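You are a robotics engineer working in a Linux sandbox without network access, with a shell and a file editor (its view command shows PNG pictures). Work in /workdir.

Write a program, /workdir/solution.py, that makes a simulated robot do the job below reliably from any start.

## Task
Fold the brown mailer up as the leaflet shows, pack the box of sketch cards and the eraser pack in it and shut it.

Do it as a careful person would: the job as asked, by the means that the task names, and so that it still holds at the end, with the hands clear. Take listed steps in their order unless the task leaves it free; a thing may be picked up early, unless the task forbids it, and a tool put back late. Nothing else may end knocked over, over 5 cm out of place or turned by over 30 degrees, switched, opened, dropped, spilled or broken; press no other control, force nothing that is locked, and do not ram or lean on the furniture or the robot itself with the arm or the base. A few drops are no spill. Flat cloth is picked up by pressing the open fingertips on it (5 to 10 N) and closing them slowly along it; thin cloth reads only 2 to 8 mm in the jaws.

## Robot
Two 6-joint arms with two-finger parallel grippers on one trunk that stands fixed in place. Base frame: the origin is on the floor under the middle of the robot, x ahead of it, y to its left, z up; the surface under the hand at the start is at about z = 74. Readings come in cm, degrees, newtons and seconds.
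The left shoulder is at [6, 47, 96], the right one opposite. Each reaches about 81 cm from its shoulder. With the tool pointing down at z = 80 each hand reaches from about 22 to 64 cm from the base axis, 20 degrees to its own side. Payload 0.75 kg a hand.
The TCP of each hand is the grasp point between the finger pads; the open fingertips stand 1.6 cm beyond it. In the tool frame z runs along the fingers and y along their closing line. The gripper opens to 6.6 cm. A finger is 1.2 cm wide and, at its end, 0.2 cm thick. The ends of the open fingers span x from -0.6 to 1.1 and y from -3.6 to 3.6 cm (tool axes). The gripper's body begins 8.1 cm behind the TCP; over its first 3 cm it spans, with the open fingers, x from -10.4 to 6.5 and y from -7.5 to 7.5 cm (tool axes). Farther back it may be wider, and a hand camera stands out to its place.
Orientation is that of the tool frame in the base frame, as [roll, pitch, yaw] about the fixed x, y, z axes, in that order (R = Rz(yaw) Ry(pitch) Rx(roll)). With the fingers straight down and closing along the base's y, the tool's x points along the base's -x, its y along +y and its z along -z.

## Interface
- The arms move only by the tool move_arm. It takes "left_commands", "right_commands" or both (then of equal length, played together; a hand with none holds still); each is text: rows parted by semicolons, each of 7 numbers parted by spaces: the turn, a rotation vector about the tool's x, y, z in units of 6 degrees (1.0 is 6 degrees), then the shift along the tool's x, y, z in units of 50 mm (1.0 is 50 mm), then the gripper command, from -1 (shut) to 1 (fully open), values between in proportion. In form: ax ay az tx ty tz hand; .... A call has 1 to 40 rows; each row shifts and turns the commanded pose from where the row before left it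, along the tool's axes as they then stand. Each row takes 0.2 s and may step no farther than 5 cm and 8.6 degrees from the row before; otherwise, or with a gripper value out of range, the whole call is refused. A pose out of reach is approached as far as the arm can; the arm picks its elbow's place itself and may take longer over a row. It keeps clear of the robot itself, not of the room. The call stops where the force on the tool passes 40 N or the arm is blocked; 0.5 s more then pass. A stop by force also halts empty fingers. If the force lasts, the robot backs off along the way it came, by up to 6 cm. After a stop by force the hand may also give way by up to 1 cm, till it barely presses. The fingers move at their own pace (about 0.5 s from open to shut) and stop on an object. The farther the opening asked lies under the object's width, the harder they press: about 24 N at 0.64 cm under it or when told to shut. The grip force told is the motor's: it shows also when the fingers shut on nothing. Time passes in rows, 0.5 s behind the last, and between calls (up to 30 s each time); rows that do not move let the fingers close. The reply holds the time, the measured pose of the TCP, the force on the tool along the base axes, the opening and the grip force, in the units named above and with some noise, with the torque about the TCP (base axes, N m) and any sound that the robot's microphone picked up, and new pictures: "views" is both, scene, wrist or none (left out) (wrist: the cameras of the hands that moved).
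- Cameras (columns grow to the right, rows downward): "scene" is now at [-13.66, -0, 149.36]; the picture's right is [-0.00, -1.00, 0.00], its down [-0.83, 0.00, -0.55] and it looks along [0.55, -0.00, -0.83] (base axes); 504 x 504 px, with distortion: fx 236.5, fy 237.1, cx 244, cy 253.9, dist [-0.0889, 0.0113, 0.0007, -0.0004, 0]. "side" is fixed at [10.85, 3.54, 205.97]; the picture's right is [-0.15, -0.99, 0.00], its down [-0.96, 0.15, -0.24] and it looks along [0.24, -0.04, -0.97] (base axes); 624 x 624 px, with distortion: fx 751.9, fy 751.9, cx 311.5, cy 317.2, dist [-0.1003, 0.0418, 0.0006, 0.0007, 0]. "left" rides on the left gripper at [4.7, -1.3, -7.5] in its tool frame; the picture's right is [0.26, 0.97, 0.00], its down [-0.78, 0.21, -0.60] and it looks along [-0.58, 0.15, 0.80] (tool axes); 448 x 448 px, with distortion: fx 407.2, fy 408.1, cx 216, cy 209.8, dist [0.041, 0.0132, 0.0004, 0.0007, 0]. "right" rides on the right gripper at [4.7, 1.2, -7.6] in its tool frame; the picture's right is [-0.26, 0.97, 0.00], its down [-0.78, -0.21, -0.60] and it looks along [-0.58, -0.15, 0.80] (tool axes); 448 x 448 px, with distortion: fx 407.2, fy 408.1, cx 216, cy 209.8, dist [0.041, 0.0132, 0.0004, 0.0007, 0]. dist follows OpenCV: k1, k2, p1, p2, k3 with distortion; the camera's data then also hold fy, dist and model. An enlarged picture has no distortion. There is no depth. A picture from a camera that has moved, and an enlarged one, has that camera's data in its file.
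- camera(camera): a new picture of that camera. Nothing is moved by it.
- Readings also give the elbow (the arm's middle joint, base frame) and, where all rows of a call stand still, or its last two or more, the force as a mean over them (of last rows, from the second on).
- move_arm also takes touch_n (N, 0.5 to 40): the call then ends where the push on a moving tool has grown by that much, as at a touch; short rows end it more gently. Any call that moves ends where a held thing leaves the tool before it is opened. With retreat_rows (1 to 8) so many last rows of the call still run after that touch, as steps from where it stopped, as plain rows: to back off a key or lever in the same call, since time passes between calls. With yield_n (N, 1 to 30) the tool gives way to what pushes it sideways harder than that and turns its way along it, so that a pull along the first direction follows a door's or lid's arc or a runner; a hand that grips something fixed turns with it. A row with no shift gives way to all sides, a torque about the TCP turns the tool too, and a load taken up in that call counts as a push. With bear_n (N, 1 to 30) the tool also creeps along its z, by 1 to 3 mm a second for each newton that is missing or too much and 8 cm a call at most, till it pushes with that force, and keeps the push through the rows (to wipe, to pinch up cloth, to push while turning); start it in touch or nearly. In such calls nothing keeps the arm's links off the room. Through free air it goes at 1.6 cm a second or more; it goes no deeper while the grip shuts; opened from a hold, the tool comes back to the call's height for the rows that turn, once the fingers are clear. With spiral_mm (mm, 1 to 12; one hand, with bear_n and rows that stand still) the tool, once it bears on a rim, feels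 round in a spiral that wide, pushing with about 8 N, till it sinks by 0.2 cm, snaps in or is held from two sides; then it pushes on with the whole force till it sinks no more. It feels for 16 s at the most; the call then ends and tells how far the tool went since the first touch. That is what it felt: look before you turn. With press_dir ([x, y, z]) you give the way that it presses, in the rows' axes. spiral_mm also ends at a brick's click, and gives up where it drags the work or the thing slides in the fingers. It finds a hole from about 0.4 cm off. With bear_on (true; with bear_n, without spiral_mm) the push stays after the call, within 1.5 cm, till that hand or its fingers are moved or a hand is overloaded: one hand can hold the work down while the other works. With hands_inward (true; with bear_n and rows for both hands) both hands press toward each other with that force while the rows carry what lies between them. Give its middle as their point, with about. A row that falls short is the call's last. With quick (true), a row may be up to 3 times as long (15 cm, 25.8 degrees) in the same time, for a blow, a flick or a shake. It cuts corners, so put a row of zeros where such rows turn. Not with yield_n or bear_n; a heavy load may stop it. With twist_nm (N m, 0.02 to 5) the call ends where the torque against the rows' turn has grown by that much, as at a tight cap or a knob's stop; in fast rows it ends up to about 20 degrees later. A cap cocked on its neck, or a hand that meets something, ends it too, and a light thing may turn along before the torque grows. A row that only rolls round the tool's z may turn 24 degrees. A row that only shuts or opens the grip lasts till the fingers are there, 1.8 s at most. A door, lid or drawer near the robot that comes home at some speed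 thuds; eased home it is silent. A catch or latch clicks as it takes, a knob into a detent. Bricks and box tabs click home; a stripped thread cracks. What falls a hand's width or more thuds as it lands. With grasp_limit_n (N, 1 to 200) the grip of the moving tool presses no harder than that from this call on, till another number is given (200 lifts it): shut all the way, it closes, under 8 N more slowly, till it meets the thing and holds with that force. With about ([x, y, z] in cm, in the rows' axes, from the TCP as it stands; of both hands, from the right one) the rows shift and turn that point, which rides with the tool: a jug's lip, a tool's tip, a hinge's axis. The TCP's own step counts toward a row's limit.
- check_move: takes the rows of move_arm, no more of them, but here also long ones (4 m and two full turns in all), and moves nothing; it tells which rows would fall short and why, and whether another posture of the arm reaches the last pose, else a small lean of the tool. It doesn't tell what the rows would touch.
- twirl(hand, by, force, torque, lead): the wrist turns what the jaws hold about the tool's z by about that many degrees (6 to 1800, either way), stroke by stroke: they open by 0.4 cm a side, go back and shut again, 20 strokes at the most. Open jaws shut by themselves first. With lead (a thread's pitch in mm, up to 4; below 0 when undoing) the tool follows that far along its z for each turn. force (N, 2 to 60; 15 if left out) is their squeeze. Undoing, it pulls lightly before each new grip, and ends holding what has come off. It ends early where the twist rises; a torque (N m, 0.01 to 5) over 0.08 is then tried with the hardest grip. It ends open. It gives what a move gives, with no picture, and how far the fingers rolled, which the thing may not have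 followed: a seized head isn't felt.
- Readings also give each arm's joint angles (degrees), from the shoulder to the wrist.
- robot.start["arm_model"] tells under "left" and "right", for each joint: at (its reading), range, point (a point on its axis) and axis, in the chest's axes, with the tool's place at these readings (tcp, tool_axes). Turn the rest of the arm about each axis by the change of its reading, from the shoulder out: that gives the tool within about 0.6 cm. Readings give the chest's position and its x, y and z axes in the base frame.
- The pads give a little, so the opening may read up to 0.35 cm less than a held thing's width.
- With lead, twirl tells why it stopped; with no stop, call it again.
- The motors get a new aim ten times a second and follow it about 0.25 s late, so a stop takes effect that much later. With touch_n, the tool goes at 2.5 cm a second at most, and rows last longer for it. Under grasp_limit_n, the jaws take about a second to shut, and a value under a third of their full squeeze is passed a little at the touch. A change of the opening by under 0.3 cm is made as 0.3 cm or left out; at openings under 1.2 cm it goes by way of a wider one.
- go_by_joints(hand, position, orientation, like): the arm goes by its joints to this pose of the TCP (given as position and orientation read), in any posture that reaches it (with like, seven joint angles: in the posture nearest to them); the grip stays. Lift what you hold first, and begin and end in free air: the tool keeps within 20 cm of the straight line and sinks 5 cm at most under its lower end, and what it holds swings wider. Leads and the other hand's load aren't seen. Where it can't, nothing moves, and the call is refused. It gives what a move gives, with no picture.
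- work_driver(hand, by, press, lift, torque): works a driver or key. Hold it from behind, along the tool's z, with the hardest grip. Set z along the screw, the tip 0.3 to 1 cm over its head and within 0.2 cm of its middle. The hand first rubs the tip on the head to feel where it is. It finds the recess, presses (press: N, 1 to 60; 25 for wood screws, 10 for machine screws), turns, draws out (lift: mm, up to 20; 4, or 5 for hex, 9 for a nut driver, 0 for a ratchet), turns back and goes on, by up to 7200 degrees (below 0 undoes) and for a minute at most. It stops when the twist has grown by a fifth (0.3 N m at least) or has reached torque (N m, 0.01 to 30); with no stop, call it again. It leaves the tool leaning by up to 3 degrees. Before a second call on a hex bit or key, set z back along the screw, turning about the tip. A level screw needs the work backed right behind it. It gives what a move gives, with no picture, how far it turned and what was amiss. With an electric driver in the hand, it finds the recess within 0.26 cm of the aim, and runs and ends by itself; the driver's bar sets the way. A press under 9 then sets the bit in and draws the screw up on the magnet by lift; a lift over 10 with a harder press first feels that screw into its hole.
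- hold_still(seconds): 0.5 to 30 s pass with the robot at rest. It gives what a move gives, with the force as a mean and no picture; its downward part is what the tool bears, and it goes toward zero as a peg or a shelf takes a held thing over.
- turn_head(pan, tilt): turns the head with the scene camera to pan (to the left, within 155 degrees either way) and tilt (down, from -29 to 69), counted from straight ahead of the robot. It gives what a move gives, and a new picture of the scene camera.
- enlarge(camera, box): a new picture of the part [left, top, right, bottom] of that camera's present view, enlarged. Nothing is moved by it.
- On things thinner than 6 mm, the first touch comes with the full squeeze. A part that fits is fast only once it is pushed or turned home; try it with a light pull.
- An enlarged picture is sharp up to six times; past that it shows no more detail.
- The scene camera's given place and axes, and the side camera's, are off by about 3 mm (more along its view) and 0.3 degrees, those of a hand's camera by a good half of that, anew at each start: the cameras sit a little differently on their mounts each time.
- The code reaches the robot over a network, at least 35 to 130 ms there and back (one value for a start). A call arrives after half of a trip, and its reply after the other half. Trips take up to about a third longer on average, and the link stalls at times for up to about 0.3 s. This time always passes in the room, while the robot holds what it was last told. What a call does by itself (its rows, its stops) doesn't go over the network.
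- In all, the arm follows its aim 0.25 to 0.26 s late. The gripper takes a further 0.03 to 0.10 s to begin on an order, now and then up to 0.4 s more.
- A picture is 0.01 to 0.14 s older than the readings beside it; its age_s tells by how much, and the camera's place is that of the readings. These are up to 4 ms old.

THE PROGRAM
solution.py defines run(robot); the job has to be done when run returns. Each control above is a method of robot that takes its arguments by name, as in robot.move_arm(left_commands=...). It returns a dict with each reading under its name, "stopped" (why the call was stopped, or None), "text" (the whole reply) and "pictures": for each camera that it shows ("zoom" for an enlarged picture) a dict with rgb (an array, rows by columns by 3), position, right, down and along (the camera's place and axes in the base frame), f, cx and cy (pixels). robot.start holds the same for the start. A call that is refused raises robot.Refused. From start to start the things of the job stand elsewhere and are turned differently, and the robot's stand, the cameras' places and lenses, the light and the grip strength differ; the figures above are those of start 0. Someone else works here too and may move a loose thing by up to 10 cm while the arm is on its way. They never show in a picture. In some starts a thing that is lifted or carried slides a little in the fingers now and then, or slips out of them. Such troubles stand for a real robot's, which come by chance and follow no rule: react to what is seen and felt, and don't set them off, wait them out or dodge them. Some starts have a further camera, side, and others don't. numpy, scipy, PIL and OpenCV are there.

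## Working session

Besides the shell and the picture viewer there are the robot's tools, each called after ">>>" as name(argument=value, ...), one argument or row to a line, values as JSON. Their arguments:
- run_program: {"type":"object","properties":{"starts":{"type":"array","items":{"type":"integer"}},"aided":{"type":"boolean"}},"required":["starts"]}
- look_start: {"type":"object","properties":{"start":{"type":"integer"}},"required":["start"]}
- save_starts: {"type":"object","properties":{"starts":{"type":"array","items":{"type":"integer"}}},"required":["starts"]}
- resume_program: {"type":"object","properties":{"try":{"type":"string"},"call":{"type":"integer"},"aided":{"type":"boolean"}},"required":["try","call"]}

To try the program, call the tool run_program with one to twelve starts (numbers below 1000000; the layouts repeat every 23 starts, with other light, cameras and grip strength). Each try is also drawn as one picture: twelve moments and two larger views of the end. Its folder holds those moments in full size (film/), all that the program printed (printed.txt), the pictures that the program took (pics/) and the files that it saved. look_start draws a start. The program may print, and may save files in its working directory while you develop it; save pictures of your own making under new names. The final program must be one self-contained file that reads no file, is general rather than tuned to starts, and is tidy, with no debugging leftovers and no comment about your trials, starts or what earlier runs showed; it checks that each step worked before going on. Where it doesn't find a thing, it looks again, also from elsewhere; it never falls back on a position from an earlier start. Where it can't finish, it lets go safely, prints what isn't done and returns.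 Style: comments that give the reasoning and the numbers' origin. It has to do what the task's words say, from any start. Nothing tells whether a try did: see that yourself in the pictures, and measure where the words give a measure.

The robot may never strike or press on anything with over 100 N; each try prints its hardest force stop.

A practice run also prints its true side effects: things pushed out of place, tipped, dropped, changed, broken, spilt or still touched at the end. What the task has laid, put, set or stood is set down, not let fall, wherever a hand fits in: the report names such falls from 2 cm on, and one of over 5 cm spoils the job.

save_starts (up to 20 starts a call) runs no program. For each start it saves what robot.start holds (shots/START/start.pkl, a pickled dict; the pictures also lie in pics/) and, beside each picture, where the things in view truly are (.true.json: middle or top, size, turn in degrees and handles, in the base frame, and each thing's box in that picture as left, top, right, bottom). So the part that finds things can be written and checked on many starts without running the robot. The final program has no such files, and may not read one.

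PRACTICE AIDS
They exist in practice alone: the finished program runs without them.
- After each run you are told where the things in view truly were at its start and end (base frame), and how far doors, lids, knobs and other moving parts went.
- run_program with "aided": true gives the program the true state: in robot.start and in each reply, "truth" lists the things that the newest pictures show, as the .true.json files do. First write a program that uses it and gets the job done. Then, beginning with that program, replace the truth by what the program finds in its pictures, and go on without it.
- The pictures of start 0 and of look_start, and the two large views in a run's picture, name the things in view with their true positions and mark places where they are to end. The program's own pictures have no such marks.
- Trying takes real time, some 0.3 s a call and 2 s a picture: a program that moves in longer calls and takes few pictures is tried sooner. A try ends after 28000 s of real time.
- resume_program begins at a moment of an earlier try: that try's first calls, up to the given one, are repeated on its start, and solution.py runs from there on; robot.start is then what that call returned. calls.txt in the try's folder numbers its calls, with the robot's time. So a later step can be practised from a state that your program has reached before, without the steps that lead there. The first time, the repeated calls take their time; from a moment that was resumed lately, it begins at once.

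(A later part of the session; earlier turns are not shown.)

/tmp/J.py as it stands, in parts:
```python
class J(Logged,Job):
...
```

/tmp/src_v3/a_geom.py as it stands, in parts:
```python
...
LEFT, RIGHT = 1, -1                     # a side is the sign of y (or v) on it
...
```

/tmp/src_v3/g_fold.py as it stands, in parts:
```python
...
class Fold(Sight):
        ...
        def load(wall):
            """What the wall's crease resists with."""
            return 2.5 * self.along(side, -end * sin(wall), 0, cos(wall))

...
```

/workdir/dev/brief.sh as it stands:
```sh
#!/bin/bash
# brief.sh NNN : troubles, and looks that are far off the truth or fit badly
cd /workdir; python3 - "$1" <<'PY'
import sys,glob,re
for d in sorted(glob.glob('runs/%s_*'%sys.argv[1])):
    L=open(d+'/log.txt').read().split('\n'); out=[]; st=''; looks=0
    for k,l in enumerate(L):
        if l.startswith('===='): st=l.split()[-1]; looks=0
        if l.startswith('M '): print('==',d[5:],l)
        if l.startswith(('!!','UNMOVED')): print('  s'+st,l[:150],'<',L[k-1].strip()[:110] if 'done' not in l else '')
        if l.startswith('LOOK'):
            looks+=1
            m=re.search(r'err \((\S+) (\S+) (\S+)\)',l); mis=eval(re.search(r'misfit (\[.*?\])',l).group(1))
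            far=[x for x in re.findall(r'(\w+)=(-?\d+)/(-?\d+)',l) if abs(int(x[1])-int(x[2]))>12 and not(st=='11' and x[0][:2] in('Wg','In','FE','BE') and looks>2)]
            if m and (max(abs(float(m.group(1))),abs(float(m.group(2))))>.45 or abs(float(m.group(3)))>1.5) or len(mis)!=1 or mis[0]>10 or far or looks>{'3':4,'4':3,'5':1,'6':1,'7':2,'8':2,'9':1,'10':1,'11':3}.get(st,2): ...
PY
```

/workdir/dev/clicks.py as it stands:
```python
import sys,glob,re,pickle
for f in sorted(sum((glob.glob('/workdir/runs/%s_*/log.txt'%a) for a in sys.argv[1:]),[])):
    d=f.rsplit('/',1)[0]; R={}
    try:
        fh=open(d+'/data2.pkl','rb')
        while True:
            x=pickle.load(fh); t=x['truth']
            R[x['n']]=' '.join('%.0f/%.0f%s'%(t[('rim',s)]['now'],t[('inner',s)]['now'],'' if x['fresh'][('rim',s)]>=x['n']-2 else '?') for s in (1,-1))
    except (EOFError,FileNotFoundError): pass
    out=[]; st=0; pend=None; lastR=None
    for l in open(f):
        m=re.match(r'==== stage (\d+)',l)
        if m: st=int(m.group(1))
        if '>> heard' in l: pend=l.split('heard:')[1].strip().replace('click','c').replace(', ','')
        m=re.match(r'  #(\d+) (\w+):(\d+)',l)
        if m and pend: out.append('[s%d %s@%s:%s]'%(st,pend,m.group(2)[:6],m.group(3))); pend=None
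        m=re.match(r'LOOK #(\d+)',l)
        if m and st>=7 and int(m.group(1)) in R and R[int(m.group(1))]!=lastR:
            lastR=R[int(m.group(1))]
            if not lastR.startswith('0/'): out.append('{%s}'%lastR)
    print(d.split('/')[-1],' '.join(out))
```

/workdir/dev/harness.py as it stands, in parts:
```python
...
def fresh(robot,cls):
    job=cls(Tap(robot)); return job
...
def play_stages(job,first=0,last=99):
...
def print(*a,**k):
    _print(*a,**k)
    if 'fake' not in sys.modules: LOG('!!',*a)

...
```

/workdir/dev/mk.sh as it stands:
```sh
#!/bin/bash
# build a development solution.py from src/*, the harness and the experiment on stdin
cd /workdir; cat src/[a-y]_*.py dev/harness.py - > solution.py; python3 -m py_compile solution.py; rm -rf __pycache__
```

```bash
cd /workdir; python3 dev/clicks.py 094 095 096 097 | cut -c1-420; sed -n '/def locked/,$p' src/g_fold.py
```

```text
097_start18 
097_start21 
097_start22 
    def locked(self, side):
        return side in self.latched and self.angles["outer", side] > 80

    def drag(self, goal):
        """Move the mailer to the pose goal, with a hand pressed on each side of it.

        It is first slid and then turned between the hands: about a fingertip that stands still it hardly turns.
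        """
        def spot(s):
            if self.locked(s):
                return pose([-2.5, s * 9.0, RIM_TOP], aim(s, 24, -5, 90))
            if self.angles["outer", s] > 12:
                return pose([-1.7, s * 4.5, CARD], aim(s, 22, -8, 90))
            return pose([4 if self.angles["back"] < 10 else 0, s * 13, CARD], aim(s, 18, 0, 0))     # under its middle

        def at(s, M):
            """Over the flat blank the hands need not turn with it."""
            return M @ spot(s) if self.angles["front"] > 30 else pose((M @ spot(s))[:3, 3], spot(s)[:3, :3])

        middle, press = (spot(LEFT) + spot(RIGHT))[:3, 3] / 2, -7 * Z
        slid = shifted(self.M, apply(goal, middle) - apply(self.M, middle))
        above = {s: self.along(s, 0, 3 * self.locked(s), 8) for s in SIDES}
        self.come({s: [shifted(at(s, self.M), f * above[s]) for f in (1, 1 / 8)] for s in SIDES}, 0)
        self.arms.move({s: [at(s, self.M)] * 2 for s in SIDES}, push={s: [0 * Z, press] for s in SIDES}, speed=0.5)
        for A, B in ((self.M, slid), (slid, between(slid, goal, 1.2))):     # the fingertips slip by a fifth of a turn
            way = {s: (at(s, B) - at(s, A))[:3, 3] for s in SIDES}
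            # The table's friction, some 3 N, would hold the soft arms back by a centimetre.
            self.arms.move({s: [at(s, between(A, B, f)) for f in shares(4)] for s in SIDES}, speed=0.8,
                           push={s: press + 3 * way[s] / max(1, norm(way[s])) for s in SIDES})
        slack = {s: shifted(self.arms[s].goal, -self.arms[s].lag * [1, 1, 0]) for s in SIDES}
        self.leave({s: [T, T, shifted(T, above[s] / 8), shifted(T, above[s])] for s, T in slack.items()},
                   push={s: [press, 0 * Z] for s in SIDES})
        self.M = goal

    def pry_ear(self, side, name):
        """Raise a flat ear by the friction of a fingertip on its cut edge.

        Nothing gets under board that lies flat. Bent by 44 degrees, the ear's end stays about 1.4 cm up.
        """
        opening, force, top, outward = 4.2, 3.5, 44, self.along(side, 0, 1, 0)

        def at(angle, beyond=0.0):
            tip = apply(about([0, EAR_V, CARD / 2], turn(X, angle)), [END[name] * 8.0, 14.42 + beyond, 0.0])
            return finger(self.place(side, *tip, aim(side, 10 - 0.57 * angle, 0, 0)), opening, outward)

        self.hold(-side, self.place(-side, END[name] * 8.3, 6, CARD, aim(-side, 25, 0, -90)), 3.0)
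        self.come({side: [shifted(at(0, 0.6), 8 * Z), shifted(at(0, 0.6), Z)]}, opening)
        self.arms.move({side: [at(0, 0.6), at(0, 0.6), at(0), at(0)]}, speed=0.3,
                       push={side: [0 * Z, -2 * Z, -2 * Z, -force * outward]})
        angles = steps(0, top, 4)
        self.arms.move({side: [at(a) for a in angles]}, speed=0.25,
                       push={side: [self.along(side, 0, -force * cos(a), -force * sin(a)) for a in angles]})
        self.arms.move({side: [at(top), at(top, 1.0)]}, push={side: 0 * Z}, speed=0.5)
        self.leave({side: [shifted(at(top, 1.5), 6 * Z)]})
        self.unhold(-side)

    def raise_wall(self, side, name):
        """Get a finger under the ear that is pried up, pinch it, and swing the front or back wall up by it."""
        end, ear, first, peak = END[name], (name + " ear", LEFT), max(0, self.angles[name]), 135
        grasp = [3.7, 1.6]              # the fingertips' distance from the wall's crease and from the ear's

        def bend(wall):
            """The ear's angle that keeps the hand above the table."""
            return np.interp(wall, (30, 60, 90, 150), (29, 17, 2, -28))

        @noted(self, lambda wall: {name: wall, (ear[0], side): bend(wall)})
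        def at(wall):
            F = panel_frames({name: wall, ear: bend(wall)})[ear]
            tip = [end * (HALF_U + grasp[0]), EAR_V + grasp[1], CARD / 2]
            return self.M @ mirrored(side, F @ pose(tip, edgewise(end, 36)))

        @noted(self, lambda wall, angle, *more: {name: max(wall, first), (ear[0], side): angle})
        def scoop(wall, angle, u, depth, opening, under=0.0):
            """The lower finger under the ear. It rises on its way in: pushed along the table, it would jam."""
            tip = folded(ear, {name: max(wall, first), ear: angle}, end * u, EAR_V + depth, -CARD / 2 - under)
            tip[2] = max(tip[2], np.interp(depth, (4.6, 6.3), (0.6, 0.4)))
            return finger(pose(apply(self.M, tip * [1, side, 1]), at(taken)[:3, :3]), opening, -Z)

        def load(wall):
            """What the wall's crease resists with."""
            return 2.5 * self.along(side, -end * sin(wall), 0, cos(wall))

        taken = max(30, first)
        # The other hand holds the floor down, leaning away from the wall's swing, near the end of its reach.
        v, R = (0, aim(-side, 0, -30, 0)) if name == "back" else (1, aim(-side, 0, -17, 180))
        self.hold(-side, self.place(-side, -1, v + side * self.lane / 4, CARD, R), OPEN)
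        start = scoop(0, 0, 8.4, 6.3, 3.5, 0.5)
        self.come({side: [shifted(start, 8 * Z), shifted(start, 0.8 * Z)]}, 3.5)
        self.arms.move({side: [start, scoop(0, 0, 8.4, 4.6, 3.5, 0.5), scoop(0, 20, 8.5, 4.3, 3.5, 0.3),
                               scoop(0, 36, 8.7, 4.0, 3.5, 0.1), scoop(0, 38, 9.6, 1.6, 3.5, 0.1),
                               scoop(4, 36, 9.6, 1.6, 2.2), scoop(16, 33, 9.6, 1.6, 1.5),
                               scoop(30, 30, 9.6, 1.6, 1.3), at(taken)]},
                       grip={side: [3.5] * 5 + [2.2, 1.5, 1.3, 0]},
                       push={side: [0 * Z] * 5 + [load(0), load(taken)]}, speed=0.4, rest=2)
        self.expect_card(side)
        for a, b in ((taken, max(taken, 55)), (max(taken, 55), 90)):
            self.arms.move({side: [at(w) for w in steps(a, b)]}, push={side: [load(w) for w in steps(a, b)]}, speed=0.6)
            # The ear slips in the fingers while it lines up with them.
            u, v, w = apply(inv(self.M), self.arms[side].now[:3, 3]) * [end, side, 1] - [HALF_U, EAR_V, CARD / 2]
            grasp[:] = u * cos(b) + w * sin(b), v / cos(bend(b))
        self.expect_card(side)
        self.arms.move({side: at(90)}, push={side: -3 * Z})     # from here on this hand keeps the floor down itself
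        self.unhold(-side)
        self.arms.move({side: [at(w) for w in steps(90, peak)]}, speed=0.6)
        self.robot.hold_still(seconds=5)
        self.arms.move({side: [at(w) for w in steps(peak, 75)]}, speed=0.6)
        self.arms.move({side: [at(75)] * 2}, push={side: 0 * Z}, grip={side: [0, 3.5]}, rest=1)
        self.leave({side: [at(75) @ pose(-8 * Z)]})
        self.angles[name], self.angles[ear[0], side] = 72, 0

    def set_wall(self, name, goal):
        """Slide the mailer to goal by a raised wall's ears, then bend the wall so far over that it stays upright."""
        end, ear, first, peak = END[name], (name + " ear", LEFT), self.angles[name], 161
        bent, least = {s: self.angles[ear[0], s] for s in SIDES}, np.interp(first, (60, 90), (15, -10))

        def bend(side, wall):
            """The ears turn back as the wall goes down, which keeps the wrists above the table."""
            return np.interp(wall, (min(first, 95), 120, 160), (np.clip(bent[side], least, 15), -26, -44))

        @noted(self, lambda side, wall: {name: wall, **{(ear[0], s): bend(s, wall) for s in SIDES}})
        def at(side, wall):
            F = panel_frames({name: wall, ear: bend(side, wall)})[ear]
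            return self.M @ mirrored(side, F @ pose([end * (HALF_U + 3.7), EAR_V + 1.3, CARD / 2], edgewise(end, 33)))

        def swing(a, b):
            self.arms.move({s: [at(s, w) for w in steps(a, b)] for s in SIDES}, speed=0.6,
                           push={s: [-np.interp(w, (85, 110, 150), (0, 3, 6)) * Z for w in steps(a, b)] for s in SIDES})

        self.come({s: [shifted(at(s, first) @ pose(-7 * Z), 5 * Z), at(s, first) @ pose(-6 * Z)] for s in SIDES}, 3.8)
        self.arms.move({s: at(s, first) for s in SIDES}, speed=1.2)
        self.pinch(*SIDES)
        start, ways = self.M, []
        for f in shares(4):
            self.M = between(start, goal, f)
            ways.append({s: at(s, first) for s in SIDES})
        self.arms.move({s: [way[s] for way in ways] for s in SIDES}, speed=0.7)
        swing(first, peak)
        self.robot.hold_still(seconds=SET_TIME)
        swing(peak, 92)
        self.arms.move({}, grip={s: 3.5 for s in SIDES}, push={s: 0 * Z for s in SIDES}, rest=2)
        # The hands rise before they back out, as their cameras hang lower than the top of the easel's foot.
        self.leave({s: [shifted(at(s, 92), 3 * Z), shifted(at(s, 92) @ pose(-7 * Z), 4 * Z)] for s in SIDES})
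        self.angles.update({name: 91, **{(ear[0], s): -15 for s in SIDES}})

    def hold_floor(self, side):
        """Hold the tray down from inside, leaning out of the other hand's way."""
        self.hold(side, self.place(side, -1.7, 3.2, CARD, aim(side, 22, -8, 90)))

    def fold_ear(self, side, name):
        """Sweep an ear round with one finger and pinch it flat against its wall; it springs back to a right angle."""
        end, ear, wall = END[name], (name + " ear", LEFT), self.angles[name]

        def gap(bend):
            """The other finger passes the wall's end with 1.5 cm to spare, then keeps just outside the wall."""
            return np.interp(bend, (45, 75, 100, 120, 150), (4.4, 5.4, 5.2, 3.6, 2.3))

        @noted(self, lambda bend: {(ear[0], side): max(bend, 0)})
        def at(bend):
            height, radius, lean = blend(bend, ((60, 1.5, 4.0, 45), (140, 2.9, 2.8, 59 if name == "back" else 45)))
            tip = folded(ear, {name: wall, ear: bend}, end * (HALF_U + height), EAR_V + radius, -CARD)
            tip[2] = max(tip[2], 1.3)
            # At first the hand leans away from the robot's plate, and in the end as the wall does.
            back = np.interp(bend, (0, 60, 120), (12 if name == "front" else 0, 0, end * (90 - wall)))
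            R = turn(Y, back) @ aim(LEFT, lean, 0, -90)
            return self.M @ mirrored(side, finger(pose(tip, R), gap(bend), -end * X))

        def sweep(a, b):
            bends = steps(a, b, 15)
            self.arms.move({side: [at(b) for b in bends]}, grip={side: [gap(b) for b in bends]}, speed=0.8)

        first = min(self.angles[ear[0], side], 60) - 25
        wide = shifted(at(first), self.along(side, 0.3 + 1.6 * end, 0, 0))      # well behind the ear's far end
        self.come({side: [shifted(wide @ pose(-6 * Z), 5 * Z), wide @ pose(-5 * Z)]}, gap(0))
        self.arms.move({side: wide}, speed=1)
        self.expect_at(side, within=1.2)
        sweep(first, 90)
        self.expect_at(side, within=1.8)
        sweep(90, 150)
        self.expect_at(side, within=1.5)
        self.arms.move({}, grip={side: 0}, rest=3)
        sweep(150, 75)
        self.leave({side: [at(75) @ pose(-9 * Z)]})
        self.angles[ear[0], side] = 92

    def lift_side(self, side):
        """Bend a side wall up, so that it stays well clear of the table.

        The other hand tilts the blank by its front wall, to let a finger in under the edge;
        it leans out by 20 degrees, which spares its arm 3 cm of reach.
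        """
        other, opening, top = -side, 3.5, 85

        @noted(self, lambda angle, *more: {("outer", side): angle})
        def at(angle, beyond=0.0):
            radius, lean = blend(angle, ((0, 9.9, 42), (40, 8.8, 40), (85, 8.5, 25)))
            tip = [-3.2, HALF_V + (radius + beyond) * cos(angle), max(0.4, radius * sin(angle))]
            return finger(self.place(side, *tip, aim(side, lean, 0, 0)), opening, -Z)

        wall = self.place(other, -HALF_U - 2.7 * cos(self.angles["front"]), 2.5, 2.8, aim(other, 20, 0, 90))
        tilted = shifted(about(wall[:3, 3], turn(self.along(side, side, 0, 0), 3)) @ wall, 1.5 * Z)
        self.come({other: [shifted(wall, 8 * Z), shifted(wall, 3.5 * Z)],
                   side: [shifted(at(0, 2.6), 8 * Z), shifted(at(0, 2.6), 2 * Z)]}, opening)
        self.arms.move({other: wall, side: at(0, 2.6)}, speed=1)
        self.pinch(other)
        self.arms.move({other: tilted}, speed=0.4)
        self.arms.move({side: at(0)}, speed=0.5)
        self.arms.move({side: [at(10), at(20)], other: wall}, push={other: [0 * Z, -6 * Z]}, speed=0.5)
        self.arms.move({side: [at(a) for a in steps(20, top)]}, speed=0.8)
        self.arms.move({side: [at(a) for a in steps(top, 30)] + [at(30) @ pose(-5 * Z)]}, speed=1.5)
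        self.arms.move({}, grip={other: opening}, push={other: 0 * Z}, rest=1)
        self.leave({s: [shifted(self.arms[s].goal, 8 * Z)] for s in SIDES})
        self.angles["outer", side] = 37

    def roll_side(self, side):
        """Stand a side wall up, roll its inner half over the ears and latch it.

        The upper finger leads the inner wall round; from half way the lower one holds the outer wall upright.
        A waypoint holds the wall's angle, the inner wall's roll, where along it the upper finger is,
        the hand's lean and twist, and the opening.
        """
        def creases(wall, roll, side=LEFT):
            rim = np.interp(roll, (0, 20, 113, 180), (0, 11, 99, 95))       # the rim's crease gives first
            return {("outer", side): wall, ("rim", side): rim, ("inner", side): roll - rim}

        def touch(wall, roll, u=0.0):
            """Half way the finger leads nearer to the crease, so that the lower one passes 2 cm outside the rim."""
            radius = np.interp(roll, (20, 35, 87, 113), (4.1, 3.5, 3.5, 4.1))
            return folded(("inner", LEFT), creases(wall, roll), u, 15.3 + radius, -CARD)

        @noted(self, lambda wall, roll, *more: creases(wall, roll, side))
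        def at(wall, roll, u, lean, twist, opening):
            T = pose(touch(wall, roll, u), aim(LEFT, lean, 0, twist - 180))
            return self.M @ mirrored(side, finger(T, opening, Z - Y))

        def upright(roll):
            _, v, w = touch(90, roll)
            lean = np.clip(np.degrees(np.arctan2(w - 3.2, 9.5 - v)), 0, 30)
            twist = np.interp(lean, (15, 30), (0, 24))
            span = np.interp(roll, (61, 87, 100), (12, 10.2, 9.5)) - v      # to where the lower finger is to be
            return 90, roll, -2.4, lean, twist, min(OPEN, span / cos(lean) / cos(twist))

        first, inward = min(self.angles["outer", side], 60) - 12, 0 * Z
        bent = self.angles["rim", side] + self.angles["inner", side]
        if bent < 20:           # the fingers begin side by side, to keep the hand's body off the table
            rising = (first, 0, -2.4, 50, 85, 1.3), (first + 20, 15, -2.4, 48, 75, 1.3), (90, 20, -2.4, 36, 40, OPEN)
        elif bent < 65:         # a wall that is bent already is met farther in, and gives by some 25 degrees more
            rising = (first, bent, -2.4, 30, 48, OPEN), (90, bent + 25, -2.4, 30, 24, OPEN)
        else:                   # sprung back from a full roll, it is so limp that the lower finger has to stand it up
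            rising, inward = ((first + 5, 114, 0.2, 40, 50, OPEN), upright(102)), self.along(side, 0, -3, 0)
        way = [(a, *blend(a, rising)) for a in steps(rising[0][0], 90)]
        rolling = [upright(max(roll, way[-1][1])) for roll in steps(35, 165, 13)]
        start = at(*way[0])
        self.latched.discard(side)
        self.hold_floor(-side)
        self.come({side: [shifted(start, self.along(side, 0, 5, 8)), shifted(start, self.along(side, 0, 4, 0))]},
                  way[0][-1])
        for part in (way, rolling[:5], rolling[5:8], rolling[8:]):
            # The lower finger has to rub down the outer wall, against about 7 N.
            self.arms.move({side: [at(*p) for p in part]}, grip={side: [p[-1] for p in part]}, speed=0.6,
                           push={side: [inward - np.interp(p[1], (90, 135), (0, 7)) * Z for p in part]})
            self.expect_at(side, within=3)
        self.latch_side(side)
        self.unhold(-side)
        self.angles.update({("outer", side): 89.5, ("rim", side): 84, ("inner", side): 95})

    def latch_side(self, side):
        """Pinch the wall that the fingers have rolled in till its tabs click into the floor, and let go."""
        def rocked(lean):
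            return self.place(side, -2.4, 8.97, 1.3, aim(side, lean, 0, 180))

        self.arms.move({side: rocked(-3)}, grip={side: 2.0}, push={side: 0 * Z}, speed=0.4)
        # The tabs drag on the floor on their way to the slots: rocking the pinch with a light lift gets them on.
        for _ in range(3):
            self.arms.move({}, grip={side: 0}, rest=1)
            self.arms.move({side: rocked(5)}, push={side: 2 * Z}, speed=0.25, rest=2)
            if self.arms[side].width < 1.2:         # two walls with an ear between them
                self.latched.add(side)
                break
            self.arms.move({side: rocked(-3)}, grip={side: self.arms[side].width + 0.3}, push={side: 0 * Z}, speed=0.4)
        self.arms.move({side: rocked(-6)}, push={side: -6 * Z}, speed=0.25, rest=2)
        self.arms.move({side: rocked(0)}, grip={side: 1.6}, push={side: 0 * Z}, rest=2)
        self.arms.move({}, grip={side: 3}, rest=1)
        self.leave({side: [rocked(0) @ pose(-10 * Z)]})
```

```bash
cd /workdir; cat /tmp/J.py; (cat /tmp/J.py; cat <<'EOF'
class K(J):
    def lock_side(self, side):
        if side == RIGHT:
            class Deaf(type(self.arms)):
                clicks = property(lambda s: 0, lambda s, v: None)
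            cls = self.arms.__class__; self.arms.__class__ = Deaf
            try: J.lock_side(self, side)
            finally: self.arms.__class__ = cls
        else: J.lock_side(self, side)
def run(robot): play_stages(fresh(robot,K))
EOF
) | dev/mk.sh; grep -n "def fresh" -A14 dev/harness.py; grep -n "def play_stages" -A25 dev/harness.py
```

```text
class J(Logged,Job):
    def follow(self):
        b=self.M; super().follow(); LOG('FOLLOW',P3(b),P3(self.M),'err',P3(inv(aided_M(self))@self.M) if self.D is not None else '')
65:def fresh(robot,cls):
66-    job=cls(Tap(robot)); return job
67-T_=T
68-def noted(job,angles): return lambda f:f
69-def Q(job,s,label=''):
70-    h=job.arms[s]; LOG('  q',label,h.q_read.astype(int),'err',h.q_goal-h.q_read,'way',h.way.round(0).astype(int),'lag',h.lag,'F',h.force)
71-def truth_pose(job):
72-    R=job.robot; A=[];B=[]; F=panel_frames(true_angles(job))
73-    for k,t in R.truth.items():
74-        if 'pivot' in t and R.fresh[k]==R.n and k in PANELS and (PANELS[k].parent=='floor' or k[0] in('rim','inner') and abs(R.truth.get(('outer',k[1]),{}).get('now',99))<5):
75-            A.append(apply(F[PANELS[k].parent],PANELS[k].hinge)[:2]); B.append(t['pivot'][:2])
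76-    t=R.truth['brown mailer']; A=np.array(A+[[0,0]]); B=np.array(B+[t['centre'][:2]])
77-    f=lambda x:np.r_[(A@turn(Z,x[2])[:2,:2].T+x[:2]-B).ravel()/.04,(x[2]-t['yaw']-90)/.3]
78-    return least_squares(f,[*t['centre'][:2],t['yaw']+90],loss='soft_l1').x
79-def sync(job,label='',off=(-.67,0,-.45)):
157:def play_stages(job,first=0,last=99):
158-    JOB[0]=job
159-    for k,(_,stage) in list(enumerate(job.stages()))[first:last+1]:
160-        LOG('==== stage',k)
161-        try: stage()
162-        except Trouble as e: print('NOT DONE:',e); return
163-        save(job,'s%d'%k)
164-    print('all done, t=%.0f'%job.robot.t)
165-
166-def print(*a,**k):
167-    _print(*a,**k)
168-    if 'fake' not in sys.modules: LOG('!!',*a)
169-
170-def load_at(robot,cls,run,name,n):
171-    """the job as it was after the look that ended at call n"""
172-    job=load(robot,cls,run,name); f=open(glob.glob('/workdir/runs/%s*/data2.pkl'%run)[0],'rb')
173-    while True:
174-        r=pickle.load(f)
175-        if r['kind']=='look' and r['n']==n: break
176-    job.M,job.angles=r['M'],r['angles']; job.robot.n=n
177-    s=job.robot._r.hold_still(seconds=0.5)
178-    for h in job.arms.hands.values(): h.read(s); h.opening=h.width; h.adopt(h.forward(h.q_read+h.sag))
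179-    return job
```

>>> run_program(
  starts=[41,45],
  aided=true,
)

```text
start 41: the program ran to its end; ended at 997 s after 353 calls; force stops 0; side effects: none; picture: runs/101_start41/film.png
truly, at the start (base frame, cm): brown mailer middle [38.5, -15.8, 74.1], turned -83.0 degrees; box of sketch cards middle [54.2, -39.5, 74.9], turned -97.0 degrees; brown mailer inside top [38.9, -15.7, 74.3], turned -83.0 degrees; eraser pack middle [42.2, 10.2, 74.9], turned -156.0 degrees; brown mailer left inner wall middle [36.3, 2.0, 74.1], turned to 0.0 degrees (shut 90.0, open 0.0); brown mailer left wall top middle [36.6, -0.9, 74.1], turned to 0.0 degrees (shut 90.0, open 0.0); brown mailer left outer wall middle [37.0, -3.9, 74.1], turned to -0.0 degrees (shut 90.0, open 0.0); brown mailer left front ear middle [28.7, -5.4, 74.1], turned to -0.0 degrees (shut 90.0, open 0.0); brown mailer left back ear middle [45.4, -3.3, 74.1], turned to 0.0 degrees (shut 90.0, open 0.0); brown mailer right inner wall middle [40.7, -33.6, 74.1], turned to 0.0 degrees (shut 90.0, open 0.0); brown mailer right wall top middle [40.4, -30.7, 74.1], turned to 0.0 degrees (shut 90.0, open 0.0); brown mailer right outer wall middle [40.0, -27.7, 74.1], turned to -0.0 degrees (shut 90.0, open 0.0); brown mailer right front ear middle [31.6, -28.3, 74.1], turned to -0.0 degrees (shut 90.0, open 0.0); brown mailer right back ear middle [48.3, -26.2, 74.1], turned to 0.0 degrees (shut 90.0, open 0.0); brown mailer front wall middle [30.0, -16.9, 74.1], turned to 0.0 degrees (shut 90.0, open 0.0); brown mailer left lid wing middle [54.2, -3.6, 74.1], turned to 0.0 degrees (shut 90.0, open 0.0)
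truly, at the end (base frame, cm): brown mailer middle [47.4, -1.3, 74.1], turned -89.0 degrees; box of sketch cards middle [47.2, -4.0, 75.2], turned 1.0 degrees; brown mailer inside top [47.8, -1.3, 74.3], turned -89.0 degrees; eraser pack middle [46.4, 2.3, 75.2], turned 1.0 degrees; stump cup middle [39.0, 31.0, 77.0], turned -80.0 degrees; board clip middle [50.8, 24.5, 77.9], turned -90.0 degrees; board clip middle [50.8, 32.5, 77.9], turned -90.0 degrees; brown mailer right wall top middle [47.6, -10.3, 79.5], turned to 80.1 degrees (shut 90.0, open 0.0); drawing board middle [58.0, 28.5, 82.2], turned -90.0 degrees; brown mailer right front ear middle [44.3, -10.4, 76.7], turned to 89.5 degrees (shut 90.0, open 0.0); brown mailer left wall top middle [47.2, 7.8, 79.5], turned to 80.0 degrees (shut 90.0, open 0.0); brown mailer right outer wall middle [47.6, -10.6, 76.8], turned to 89.6 degrees (shut 90.0, open 0.0); brown mailer right lid wing middle [47.6, -9.5, 77.3], turned to 88.8 degrees (shut 90.0, open 0.0); brown mailer left front ear middle [43.9, 7.7, 76.7], turned to 89.5 degrees (shut 90.0, open 0.0); brown mailer right inner wall middle [47.6, -9.9, 77.0], turned to 99.0 degrees (shut 90.0, open 0.0); board holder middle [54.0, 28.5, 76.0], turned -90.0 degrees
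truly, parts that move: brown mailer left inner wall turns from 90 (shut) to 0 (open) degrees: 0 at the start, 0 to 113.5 on the way, 99.6 at the end; brown mailer left wall top turns from 90 (shut) to 0 (open) degrees: 0 at the start, -0.1 to 98.8 on the way, 80 at the end; brown mailer left outer wall turns from 90 (shut) to 0 (open) degrees: -0 at the start, -0 to 90.5 on the way, 89.6 at the end; brown mailer left front ear turns from 90 (shut) to 0 (open) degrees: -0 at the start, -46 to 172 on the way, 89.5 at the end; brown mailer left back ear turns from 90 (shut) to 0 (open) degrees: 0 at the start, -47.5 to 172 on the way, 89.5 at the end; brown mailer right inner wall turns from 90 (shut) to 0 (open) degrees: 0 at the start, 0 to 110.8 on the way, 99 at the end; brown mailer right wall top turns from 90 (shut) to 0 (open) degrees: 0 at the start, 0 to 99.3 on the way, 80.1 at the end; brown mailer right outer wall turns from 90 (shut) to 0 (open) degrees: -0 at the start, -0 to 90.5 on the way, 89.6 at the end
all done, t=997

start 45: the program ran to its end; ended at 979 s after 361 calls; force stops 0; side effects: none; picture: runs/101_start45/film.png
truly, at the start (base frame, cm): brown mailer middle [30.6, -11.6, 74.1], turned -103.0 degrees; box of sketch cards middle [44.0, -41.8, 74.9], turned 135.0 degrees; brown mailer inside top [31.0, -11.6, 74.3], turned -103.0 degrees; eraser pack middle [41.5, 12.8, 74.9], turned -111.0 degrees; brown mailer left wall top middle [33.9, 3.1, 74.1], turned to 0.0 degrees (shut 90.0, open 0.0); brown mailer left inner wall middle [34.5, 5.9, 74.1], turned to 0.0 degrees (shut 90.0, open 0.0); brown mailer left outer wall middle [33.2, 0.2, 74.1], turned to -0.0 degrees (shut 90.0, open 0.0); brown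 mailer left back ear middle [41.3, -2.1, 74.1], turned to 0.0 degrees (shut 90.0, open 0.0); brown mailer left front ear middle [24.9, 1.6, 74.1], turned to -0.0 degrees (shut 90.0, open 0.0); brown mailer right inner wall middle [26.7, -29.0, 74.1], turned to 0.0 degrees (shut 90.0, open 0.0); brown mailer right back ear middle [36.3, -24.7, 74.1], turned to 0.0 degrees (shut 90.0, open 0.0); brown mailer right wall top middle [27.3, -26.2, 74.1], turned to 0.0 degrees (shut 90.0, open 0.0); brown mailer right outer wall middle [28.0, -23.3, 74.1], turned to -0.0 degrees (shut 90.0, open 0.0); brown mailer left lid wing middle [49.5, -5.4, 74.1], turned to 0.0 degrees (shut 90.0, open 0.0); brown mailer back wall middle [38.9, -13.4, 74.1], turned to -0.0 degrees (shut 90.0, open 0.0); brown mailer front wall middle [22.3, -9.7, 74.1], turned to 0.0 degrees (shut 90.0, open 0.0)
truly, at the end (base frame, cm): brown mailer middle [48.4, -0.5, 74.1], turned -89.0 degrees; box of sketch cards middle [48.8, -3.1, 75.2], turned -178.0 degrees; brown mailer inside top [48.8, -0.5, 74.3], turned -89.0 degrees; eraser pack middle [48.0, 3.2, 75.2], turned -179.0 degrees; stump cup middle [34.0, 36.0, 77.0], turned -80.0 degrees; board clip middle [45.8, 29.5, 77.9], turned -90.0 degrees; drawing board middle [53.0, 33.5, 82.2], turned -90.0 degrees; board clip middle [45.8, 37.5, 77.9], turned -90.0 degrees; board holder middle [49.0, 33.5, 76.0], turned -90.0 degrees; brown mailer right wall top middle [48.6, -9.5, 79.5], turned to 87.2 degrees (shut 90.0, open 0.0); brown mailer right front ear middle [45.3, -9.6, 76.7], turned to 89.5 degrees (shut 90.0, open 0.0); brown mailer left wall top middle [48.2, 8.5, 79.5], turned to 87.6 degrees (shut 90.0, open 0.0); brown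 mailer left front ear middle [44.9, 8.4, 76.7], turned to 89.5 degrees (shut 90.0, open 0.0); brown mailer right outer wall middle [48.6, -9.9, 76.8], turned to 89.5 degrees (shut 90.0, open 0.0); brown mailer right lid wing middle [48.6, -8.8, 77.3], turned to 88.8 degrees (shut 90.0, open 0.0); brown mailer right inner wall middle [48.6, -9.2, 76.9], turned to 92.0 degrees (shut 90.0, open 0.0)
truly, parts that move: brown mailer left wall top turns from 90 (shut) to 0 (open) degrees: 0 at the start, 0 to 99.1 on the way, 87.6 at the end; brown mailer left inner wall turns from 90 (shut) to 0 (open) degrees: 0 at the start, 0 to 115.5 on the way, 92.7 at the end; brown mailer left outer wall turns from 90 (shut) to 0 (open) degrees: -0 at the start, -0.3 to 90.5 on the way, 90.5 at the end; brown mailer left back ear turns from 90 (shut) to 0 (open) degrees: 0 at the start, -47.9 to 172 on the way, 90.2 at the end; brown mailer left front ear turns from 90 (shut) to 0 (open) degrees: -0 at the start, -46.4 to 172 on the way, 89.5 at the end; brown mailer right inner wall turns from 90 (shut) to 0 (open) degrees: 0 at the start, 0 to 110.6 on the way, 92 at the end; brown mailer right back ear turns from 90 (shut) to 0 (open) degrees: 0 at the start, -48.5 to 172 on the way, 89.5 at the end; brown mailer right wall top turns from 90 (shut) to 0 (open) degrees: 0 at the start, 0 to 99.4 on the way, 87.2 at the end
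Looking again, as the eraser pack is not in the fingers.
all done, t=979
```

```bash
cd /workdir; python3 dev/clicks.py 101; dev/brief.sh 101; for s in 41 45; do echo == $s; grep -n "LOOK" runs/101_start$s/log.txt | tail -4 | cut -c1-260; done; sed -n '/==== stage 11/,$p' runs/101_start41/log.txt | cut -c1-170 | tail -32
```

```text
101_start41 {1/1 0/0} [s7 cc@latch_:1608] {79/100? 0/0} {79/100 1/1} [s8 cc@latch_:1608] {79/100 80/99} {80/100 80/99}
101_start45 {1/1 0/0} {78/101 0/0} [s7 cc@hold_r:971] {81/98 0/0} {81/98 1/1} [s8 cc@latch_:1608] {81/98 81/98} {81/98? 81/98} {81/98 81/98} {88/93 87/92}
== 101_start41 M (38.98 -16.02 6.9) easel 49.2 18.6 leaflet 70.8 table 24.4
  s8 LOOK #260 t726 (39.43 -8.29 -0.1) err (-0.14 -0.08 -0.0) tilt 0 misfit [0.3] 
  s8 LOOK #265 t735 (39.43 -8.29 -0.1) err (-0.14 -0.08 -0.0) tilt 0 misfit [0.3] 
  s9 LOOK #290 t787 (39.82 -5.54 -1.1) err (-0.07 -0.07 -0.2) tilt 0 misfit [0.3] 
  s11 !! all done, t=997 < 
== 101_start45 M (30.71 -12.16 -13.0) easel 43.6 23.0 leaflet 65.6 table 22.4
  s7 LOOK #218 t607 (39.93 -8.79 -0.0) err (-0.13 -0.05 0.3) tilt 0 misfit [0.1] 
  s8 LOOK #255 t700 (40.00 -8.82 0.5) err (-0.14 0.02 -0.1) tilt 0 misfit [0.0] 
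  s8 LOOK #260 t709 (39.93 -8.86 0.1) err (-0.16 -0.02 0.1) tilt 0 misfit [0.0] 
  s9 LOOK #285 t760 (39.96 -5.53 -0.4) err (-0.21 0.01 -0.1) tilt 0 misfit [0.1] 
  s10 !! Looking again, as the eraser pack is not in the fingers. < #296 pick:1734<pack | l -12.8 33.4 1.0 lag 0.0 -0.1 -0.2 F 0 -0 1 o0.00
  s10 LOOK #317 t821 (39.96 -5.53 -0.4) err (-0.21 0.01 -0.1) tilt 0 misfit [0.1] 
  s11 !! all done, t=979 < 
== 41
290:LOOK #308 t824 (39.82 -5.54 -0.9) err (-0.07 -0.07 0.0) tilt 0 misfit [0.2] 
303:LOOK #323 t873 (39.82 -5.68 -0.7) err (-0.13 -0.06 -0.3) tilt 0 misfit [0.6] lid=-4/1 tuck=61/56 Wgl=-0 Wgr=-2
313:LOOK #336 t925 (47.36 -1.72 0.6) err (-0.21 -0.14 -0.1) tilt 0 misfit [0.3] lid=27 tuck=49/45 Rml=88/80 Wgl=86/82 Wgr=86/81
328:LOOK #353 t997 (47.72 -1.64 1.1) err (-0.17 -0.11 0.1) tilt 0 misfit [0.2] lid=94 tuck=90 Rml=88/80 Inl=97 Wgl=85 Inr=102 Wgr=85/89
== 45
302:LOOK #317 t821 (39.96 -5.53 -0.4) err (-0.21 0.01 -0.1) tilt 0 misfit [0.1] 
315:LOOK #331 t864 (40.14 -5.53 0.7) err (-0.22 -0.04 0.1) tilt 0 misfit [0.0] lid=5/1 tuck=56 Wgl=1 Wgr=2
325:LOOK #344 t915 (47.86 -1.36 0.3) err (-0.22 -0.02 -0.2) tilt 0 misfit [0.1] lid=30 tuck=44 Wgl=80 Wgr=78
340:LOOK #361 t979 (48.32 -1.28 0.9) err (-0.29 -0.09 0.2) tilt 0 misfit [0.1] lid=94 tuck=90 Inl=102 Wgl=83 Wgr=88
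  #319 bend_flap:1883<shut | r 4.1 -6.0 18.2 lag -0.1 0.0 0.1 F -1 2 0 o0.19
  #320 bend_flap:1884<shut | r 4.3 -6.2 18.3 lag -0.3 0.2 -0.1 F 0 1 -2 o2.98
  #321 leave:929<bend_flap | r -7.4 -21.5 30.4 lag -0.0 -0.1 -0.4 F 3 1 1 o2.98
  #322 leave:929<unhold | l -8.3 32.4 30.2 lag -0.0 -0.0 -0.2 F 3 -2 2 o0.00
LOOK #323 t873 (39.82 -5.68 -0.7) err (-0.13 -0.06 -0.3) tilt 0 misfit [0.6] lid=-4/1 tuck=61/56 Wgl=-0 Wgr=-2
  #325 come:936<wings_in | l 6.0 13.7 15.9 lag 0.1 0.1 0.2 F -4 3 1 o3.48 | r 5.9 -13.8 15.7 lag 0.3 0.1 0.4 F -2 -1 1 o3.58
  #327 wings_in:1904<shut | l 6.0 11.3 12.9 lag -0.0 -0.0 0.0 F -4 3 2 o3.48 | r 6.2 -11.4 13.0 lag -0.1 0.1 -0.1 F -4 -3 1 o3.58
  #328 pinch:953<wings_in | l 6.1 11.2 12.9 lag -0.1 0.1 0.1 F -4 5 1 o0.19 | r 6.3 -11.3 13.0 lag -0.2 0.1 -0.0 F -3 -3 -0 o0.19
  #329 wings_in:1907<shut | l 5.3 11.0 12.8 lag 0.2 0.2 0.1 F -5 3 1 o0.19 | r 5.7 -11.5 13.0 lag -0.2 0.3 -0.0 F -6 -4 1 o0.19
  #330 wings_in:1908<shut | l 2.7 8.4 12.8 lag -0.2 -0.2 -0.0 F -3 5 1 o0.19 | r 2.7 -8.6 12.9 lag -0.2 0.4 -0.1 F -4 -6 3 o0.19
  #331 wings_in:1913<shut | l -2.2 8.1 6.8 lag -0.0 0.1 -0.3 F -3 4 8 o0.19 | r -2.2 -8.4 6.8 lag -0.1 0.3 -0.2 F -4 -5 8 o0.19
  #333 wings_in:1915<shut | l -2.2 8.1 6.7 lag -0.1 0.1 -0.1 F -2 3 3 o0.19 | r -2.1 -8.4 6.6 lag -0.2 0.3 -0.1 F -4 -5 4 o0.19
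  #334 wings_in:1916<shut | l -2.1 7.8 6.6 lag -0.1 0.3 -0.0 F -0 -1 0 o1.58 | r -2.1 -8.3 6.7 lag -0.2 0.1 -0.1 F -2 -3 2 o1.61
  #335 leave:929<wings_in | l -15.6 28.7 30.2 lag 0.1 -0.2 -0.2 F 2 -2 -0 o1.58 | r -15.4 -25.9 30.1 lag -0.1 0.4 -0.1 F 2 2 0 o1.61
LOOK #336 t925 (47.36 -1.72 0.6) err (-0.21 -0.14 -0.1) tilt 0 misfit [0.3] lid=27 tuck=49/45 Rml=88/80 Wgl=86/82 Wgr=86/81
  #337 come:936<tuck_in | r 0.9 -2.1 16.9 lag 0.1 0.1 0.4 F -0 -1 1 o3.98
  #339 tuck_in:1959<shut | r 0.9 -2.0 15.7 lag 0.1 0.0 0.3 F 2 2 5 o3.96
  #340 go:1952<tuck_in | r -2.8 -2.3 11.1 lag 0.1 0.3 0.3 F -2 -2 3 o3.70
  #341 come:936<hold_rim | l -0.6 10.0 6.5 lag 0.1 0.2 0.1 F -4 3 1 o0.00
  #342 hold_rim:971<tuck_in | l -0.4 9.2 5.6 lag -0.1 -0.0 0.0 F -2 2 22 o0.00
FOLLOW (47.36 -1.72 0.6) (47.68 -1.78 0.8) err (-0.08 -0.16 -0.5)
  #344 go:1952<tuck_in | r -3.7 -2.3 10.1 lag -0.1 0.3 0.3 F 5 4 1 o5.35
  #345 go:1952<tuck_in | r -2.7 -2.3 9.4 lag -0.1 0.3 0.2 F 3 4 1 o3.55
  #346 go:1952<tuck_in | r -3.3 -2.3 7.7 lag 0.0 0.3 0.3 F 0 1 4 o3.55
  #347 go:1952<tuck_in | r -3.7 -2.2 6.8 lag 0.1 0.2 -0.2 F -5 -3 13 o3.72
  #348 tuck_in:1970<shut | r -4.6 -2.7 6.0 lag -0.4 0.7 0.6 F 6 5 0 o5.57
  #349 press_lid:1979<tuck_in | r -5.0 -2.7 4.8 lag -0.4 0.7 -0.1 F -9 -8 17 o5.50
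  #351 leave:929<unhold | l -15.4 29.0 30.1 lag 0.1 -0.0 -0.1 F 3 -2 1 o0.00
  #352 leave:929<unhold | r -16.2 -25.0 30.5 lag 0.2 -0.0 -0.5 F 1 2 2 o5.52
LOOK #353 t997 (47.72 -1.64 1.1) err (-0.17 -0.11 0.1) tilt 0 misfit [0.2] lid=94 tuck=90 Rml=88/80 Inl=97 Wgl=85 Inr=102 Wgr=85/89
saved s11 call 353 t 997.2
!! all done, t=997
```

```bash
cd /workdir; python3 - <<'EOF'
import pickle,glob
for d in sorted(glob.glob('runs/101_*')):
    print(d); fh=open(d+'/data2.pkl','rb')
    try:
        while True:
            x=pickle.load(fh); t=x['truth']
            if x['n']>315: print(x['n'],x['kind'],' '.join('%s=%.1f%s'%(k if isinstance(k,str) else k[0]+'lr'[k[1]<0],t[k]['now'],'' if x['fresh'][k]>=x['n']-2 else '?') for k in [('rim',1),('rim',-1),('inner',1),('inner',-1),'lid','tuck','back','front',('wing',1),('wing',-1)] if k in t))
    except EOFError: pass
print([ (k,v) for k,v in t.items() if k in('lid','tuck')])
EOF
sed -n '/==== stage 11/,$p' runs/101_start45/log.txt | cut -c1-170 | tail -12
python3 - <<'EOF'
import pickle,glob
for d in sorted(glob.glob('/workdir/runs/0[789]*_*')):
    try: fh=open(d+'/data2.pkl','rb')
    except FileNotFoundError: continue
    x=None
    try:
        while True: x=pickle.load(fh)
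    except EOFError: pass
    if x is None or x['angles']['lid']<85: continue
    t=x['truth']
    print(d[-12:],x['n'],' '.join('%s=%.1f%s'%(k if isinstance(k,str) else k[0]+'lr'[k[1]<0],t[k]['now'],'' if x['fresh'][k]>=x['n']-2 else '?') for k in [('rim',1),('rim',-1),'lid','tuck','back','front',('wing',1),('wing',-1)] if k in t))
EOF
```

```text
runs/101_start41
323 look riml=79.4 rimr=80.1 innerl=99.7 innerr=99.0 lid=0.7 tuck=55.6 back=89.6 front=89.9 wingl=1.2 wingr=0.0
326 unmoved riml=79.5 rimr=80.1 innerl=99.6 innerr=99.0 lid=0.7 tuck=55.6 back=89.6? front=89.9? wingl=1.2 wingr=0.0
336 look riml=79.5 rimr=80.1 innerl=99.6 innerr=99.0 lid=1.4? tuck=45.0 back=89.6? front=89.9? wingl=81.5 wingr=81.3
338 unmoved riml=79.5 rimr=80.1 innerl=99.6? innerr=99.0 lid=29.5 tuck=45.0 back=90.7 front=89.9 wingl=81.5 wingr=81.3
353 look riml=80.0 rimr=80.1 innerl=99.6? innerr=99.0 lid=91.5 tuck=88.0 back=90.8 front=89.4 wingl=88.3 wingr=88.8
runs/101_start45
317 look riml=80.8 rimr=80.9 innerl=98.4 innerr=98.2 lid=0.5 tuck=0.0 back=89.4 front=90.1 wingl=-0.1 wingr=1.4
319 find riml=80.8? rimr=80.9 innerl=98.4? innerr=98.2 lid=0.5 tuck=0.0 back=89.4? front=90.1? wingl=-0.1? wingr=1.4
322 unmoved riml=80.8 rimr=80.9 innerl=98.4 innerr=98.2 lid=0.5 tuck=0.0 back=89.4 front=90.1 wingl=-0.1 wingr=1.4
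331 look riml=80.8 rimr=80.9 innerl=98.3 innerr=98.2 lid=1.3 tuck=55.9 back=90.1 front=90.1 wingl=-0.1 wingr=1.4
334 unmoved riml=80.8 rimr=80.9 innerl=98.3 innerr=98.2 lid=1.3 tuck=55.9 back=90.1? front=90.1? wingl=-0.1 wingr=1.4
344 look riml=80.8 rimr=80.9 innerl=98.3 innerr=98.2 lid=-1.4? tuck=43.9 back=90.1? front=90.1? wingl=76.7 wingr=76.7
346 unmoved riml=80.8 rimr=80.9 innerl=98.3? innerr=98.2 lid=26.4 tuck=43.9 back=90.0 front=90.1 wingl=76.7 wingr=76.7
361 look riml=87.6 rimr=87.2 innerl=92.7? innerr=92.0 lid=91.5 tuck=88.0 back=90.8 front=89.4 wingl=87.6 wingr=88.8
[('lid', {'name': 'brown mailer lid', 'centre': [48.4, -0.6, 79.2], 'moves': 'turns', 'axis': [0.02, -1.0, 0.0], 'pivot': [54.1, -0.5, 79.4], 'now': 91.5, 'shut_open': [90.0, 0.0]}), ('tuck', {'name': 'brown mailer tuck flap', 'centre': [42.7, -0.8, 76.7], 'handles': [[42.7, -0.8, 75.2]], 'moves': 'turns', 'axis': [0.02, -1.0, 0.0], 'pivot': [42.6, -0.8, 79.0], 'now': 88.0, 'shut_open': [90.0, 0.0]})]
FOLLOW (47.86 -1.36 0.3) (48.11 -1.36 1.1) err (-0.29 -0.05 0.1)
  #352 go:1952<tuck_in | r -2.5 -2.3 11.3 lag -0.3 0.3 0.2 F 5 5 1 o5.51
  #353 go:1952<tuck_in | r -1.5 -2.3 11.0 lag -0.1 0.3 -0.2 F 1 1 1 o3.51
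  #354 go:1952<tuck_in | r -2.7 -2.2 8.4 lag 0.0 0.2 -0.0 F -0 1 4 o3.54
  #355 go:1952<tuck_in | r -3.4 -2.1 6.5 lag 0.2 0.1 0.6 F -3 -2 7 o3.54
  #356 tuck_in:1970<shut | r -4.6 -2.5 7.0 lag 0.3 0.5 0.9 F 3 4 -1 o5.51
  #357 press_lid:1979<tuck_in | r -4.9 -2.3 4.9 lag -0.1 0.3 0.5 F -5 -4 9 o5.51
  #359 leave:929<unhold | l -15.5 28.6 30.3 lag -0.1 0.0 -0.3 F 3 -2 2 o0.00
  #360 leave:929<unhold | r -16.7 -25.7 30.4 lag 0.1 0.3 -0.4 F 2 2 0 o5.51
LOOK #361 t979 (48.32 -1.28 0.9) err (-0.29 -0.09 0.2) tilt 0 misfit [0.1] lid=94 tuck=90 Inl=102 Wgl=83 Wgr=88
saved s11 call 361 t 978.7
!! all done, t=979
/072_start27 448 riml=87.6 rimr=87.7 lid=86.8 tuck=90.9 back=86.7 front=89.0 wingl=88.5 wingr=88.5
/073_start27 366 riml=88.4 rimr=87.7 lid=91.5 tuck=88.0 back=90.8 front=89.4 wingl=87.9 wingr=88.8
/074_start48 316 riml=81.1 rimr=79.8 lid=91.5 tuck=88.0 back=90.8 front=89.4 wingl=87.7 wingr=88.8
/074_start49 352 riml=87.2 rimr=86.9 lid=91.5 tuck=88.0 back=90.8 front=89.4 wingl=88.0 wingr=88.8
/074_start53 317 riml=88.1 rimr=87.6 lid=91.5 tuck=88.0 back=90.8 front=89.4 wingl=88.4 wingr=88.8
/074_start56 334 riml=88.0 rimr=87.7 lid=91.5 tuck=88.0 back=90.8 front=89.4 wingl=88.4 wingr=88.8
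/074_start57 324 riml=80.8 rimr=80.5 lid=91.5 tuck=88.0 back=90.8 front=89.4 wingl=87.7 wingr=88.8
/082_start54 329 riml=87.2 rimr=87.1 lid=91.5 tuck=88.0 back=90.8 front=89.4 wingl=87.4 wingr=88.8
/082_start69 317 riml=87.6 rimr=87.5 lid=91.5 tuck=88.0 back=90.8 front=89.4 wingl=88.3 wingr=88.8
/082_start70 342 riml=80.7 rimr=87.7 lid=91.5 tuck=88.0 back=90.8 front=89.4 wingl=87.7 wingr=88.8
/082_start71 333 riml=87.5 rimr=87.5 lid=91.5 tuck=88.0 back=90.8 front=89.4 wingl=88.7 wingr=88.8
/082_start72 324 riml=81.0 rimr=80.1 lid=91.5 tuck=88.0 back=90.8 front=89.4 wingl=87.6 wingr=88.8
/082_start74 323 riml=87.9 rimr=87.3 lid=91.5 tuck=88.0 back=90.8 front=89.4 wingl=88.4 wingr=88.8
/082_start78 353 riml=80.8 rimr=80.5 lid=91.5 tuck=88.0 back=90.8 front=89.4 wingl=88.4 wingr=88.8
/087_start52 341 riml=88.0 rimr=87.4 lid=91.5 tuck=88.0 back=90.8 front=89.4 wingl=88.5 wingr=88.8
/087_start75 339 riml=88.3 rimr=87.7 lid=91.5 tuck=88.0 back=90.8 front=89.4 wingl=88.2 wingr=88.8
/087_start76 358 riml=87.7 rimr=87.6 lid=91.5 tuck=88.0 back=90.8 front=89.4 wingl=88.7 wingr=88.8
/087_start77 323 riml=88.3 rimr=87.7 lid=89.8 tuck=89.8 back=91.4 front=89.0 wingl=88.1 wingr=88.7
/087_start79 333 riml=87.8 rimr=87.4 lid=89.4 tuck=90.2 back=91.4 front=89.0 wingl=88.3 wingr=88.7
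/087_start92 329 riml=80.8 rimr=86.6 lid=91.5 tuck=88.0 back=90.8 front=89.4 wingl=87.4 wingr=88.8
/087_start93 337 riml=87.2 rimr=87.7 lid=91.5 tuck=88.0 back=90.8 front=89.4 wingl=88.6 wingr=88.8
/087_start96 377 riml=87.7 rimr=87.8 lid=91.5 tuck=88.0 back=90.8 front=89.4 wingl=88.8 wingr=88.8
092_start100 320 riml=87.7 rimr=87.6 lid=91.5 tuck=88.0 back=90.8 front=89.4 wingl=88.4 wingr=88.8
092_start101 329 riml=88.1 rimr=87.7 lid=91.5 tuck=88.0 back=90.8 front=89.4 wingl=88.1 wingr=88.8
092_start103 320 riml=88.5 rimr=87.7 lid=91.5 tuck=88.0 back=90.8 front=89.4 wingl=88.0 wingr=88.8
092_start116 337 riml=87.7 rimr=87.7 lid=91.5 tuck=88.0 back=90.8 front=89.4 wingl=88.6 wingr=88.8
092_start119 352 riml=80.4 rimr=79.8 lid=91.5 tuck=88.0 back=90.8 front=89.4 wingl=88.3 wingr=88.8
/092_start94 328 riml=87.6 rimr=87.8 lid=91.5 tuck=88.0 back=90.8 front=89.4 wingl=88.6 wingr=88.8
/092_start95 334 riml=87.9 rimr=87.6 lid=91.5 tuck=88.0 back=90.8 front=89.4 wingl=88.2 wingr=88.8
/092_start97 339 riml=88.0 rimr=87.5 lid=91.5 tuck=88.0 back=90.8 front=89.4 wingl=88.3 wingr=88.8
098_start139 340 riml=87.0 rimr=87.4 lid=91.1 tuck=88.4 back=91.2 front=89.2 wingl=88.7 wingr=88.8
098_start142 354 riml=87.5 rimr=87.8 lid=88.3 tuck=91.2 back=91.3 front=89.1 wingl=88.6 wingr=88.6
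/098_start35 320 riml=87.8 rimr=87.6 lid=91.5 tuck=88.0 back=90.8 front=89.4 wingl=88.4 wingr=88.8
/098_start41 355 riml=87.8 rimr=87.6 lid=91.5 tuck=88.0 back=90.8 front=89.4 wingl=88.1 wingr=88.8
/098_start43 341 riml=88.6 rimr=87.6 lid=91.5 tuck=88.0 back=90.8 front=89.3 wingl=87.6 wingr=88.8
/098_start44 382 riml=87.9 rimr=87.7 lid=91.5 tuck=88.0 back=90.8 front=89.4 wingl=88.0 wingr=88.8
/098_start45 353 riml=87.5 rimr=86.1 lid=91.5 tuck=88.0 back=90.8 front=89.4 wingl=88.4 wingr=88.8
```

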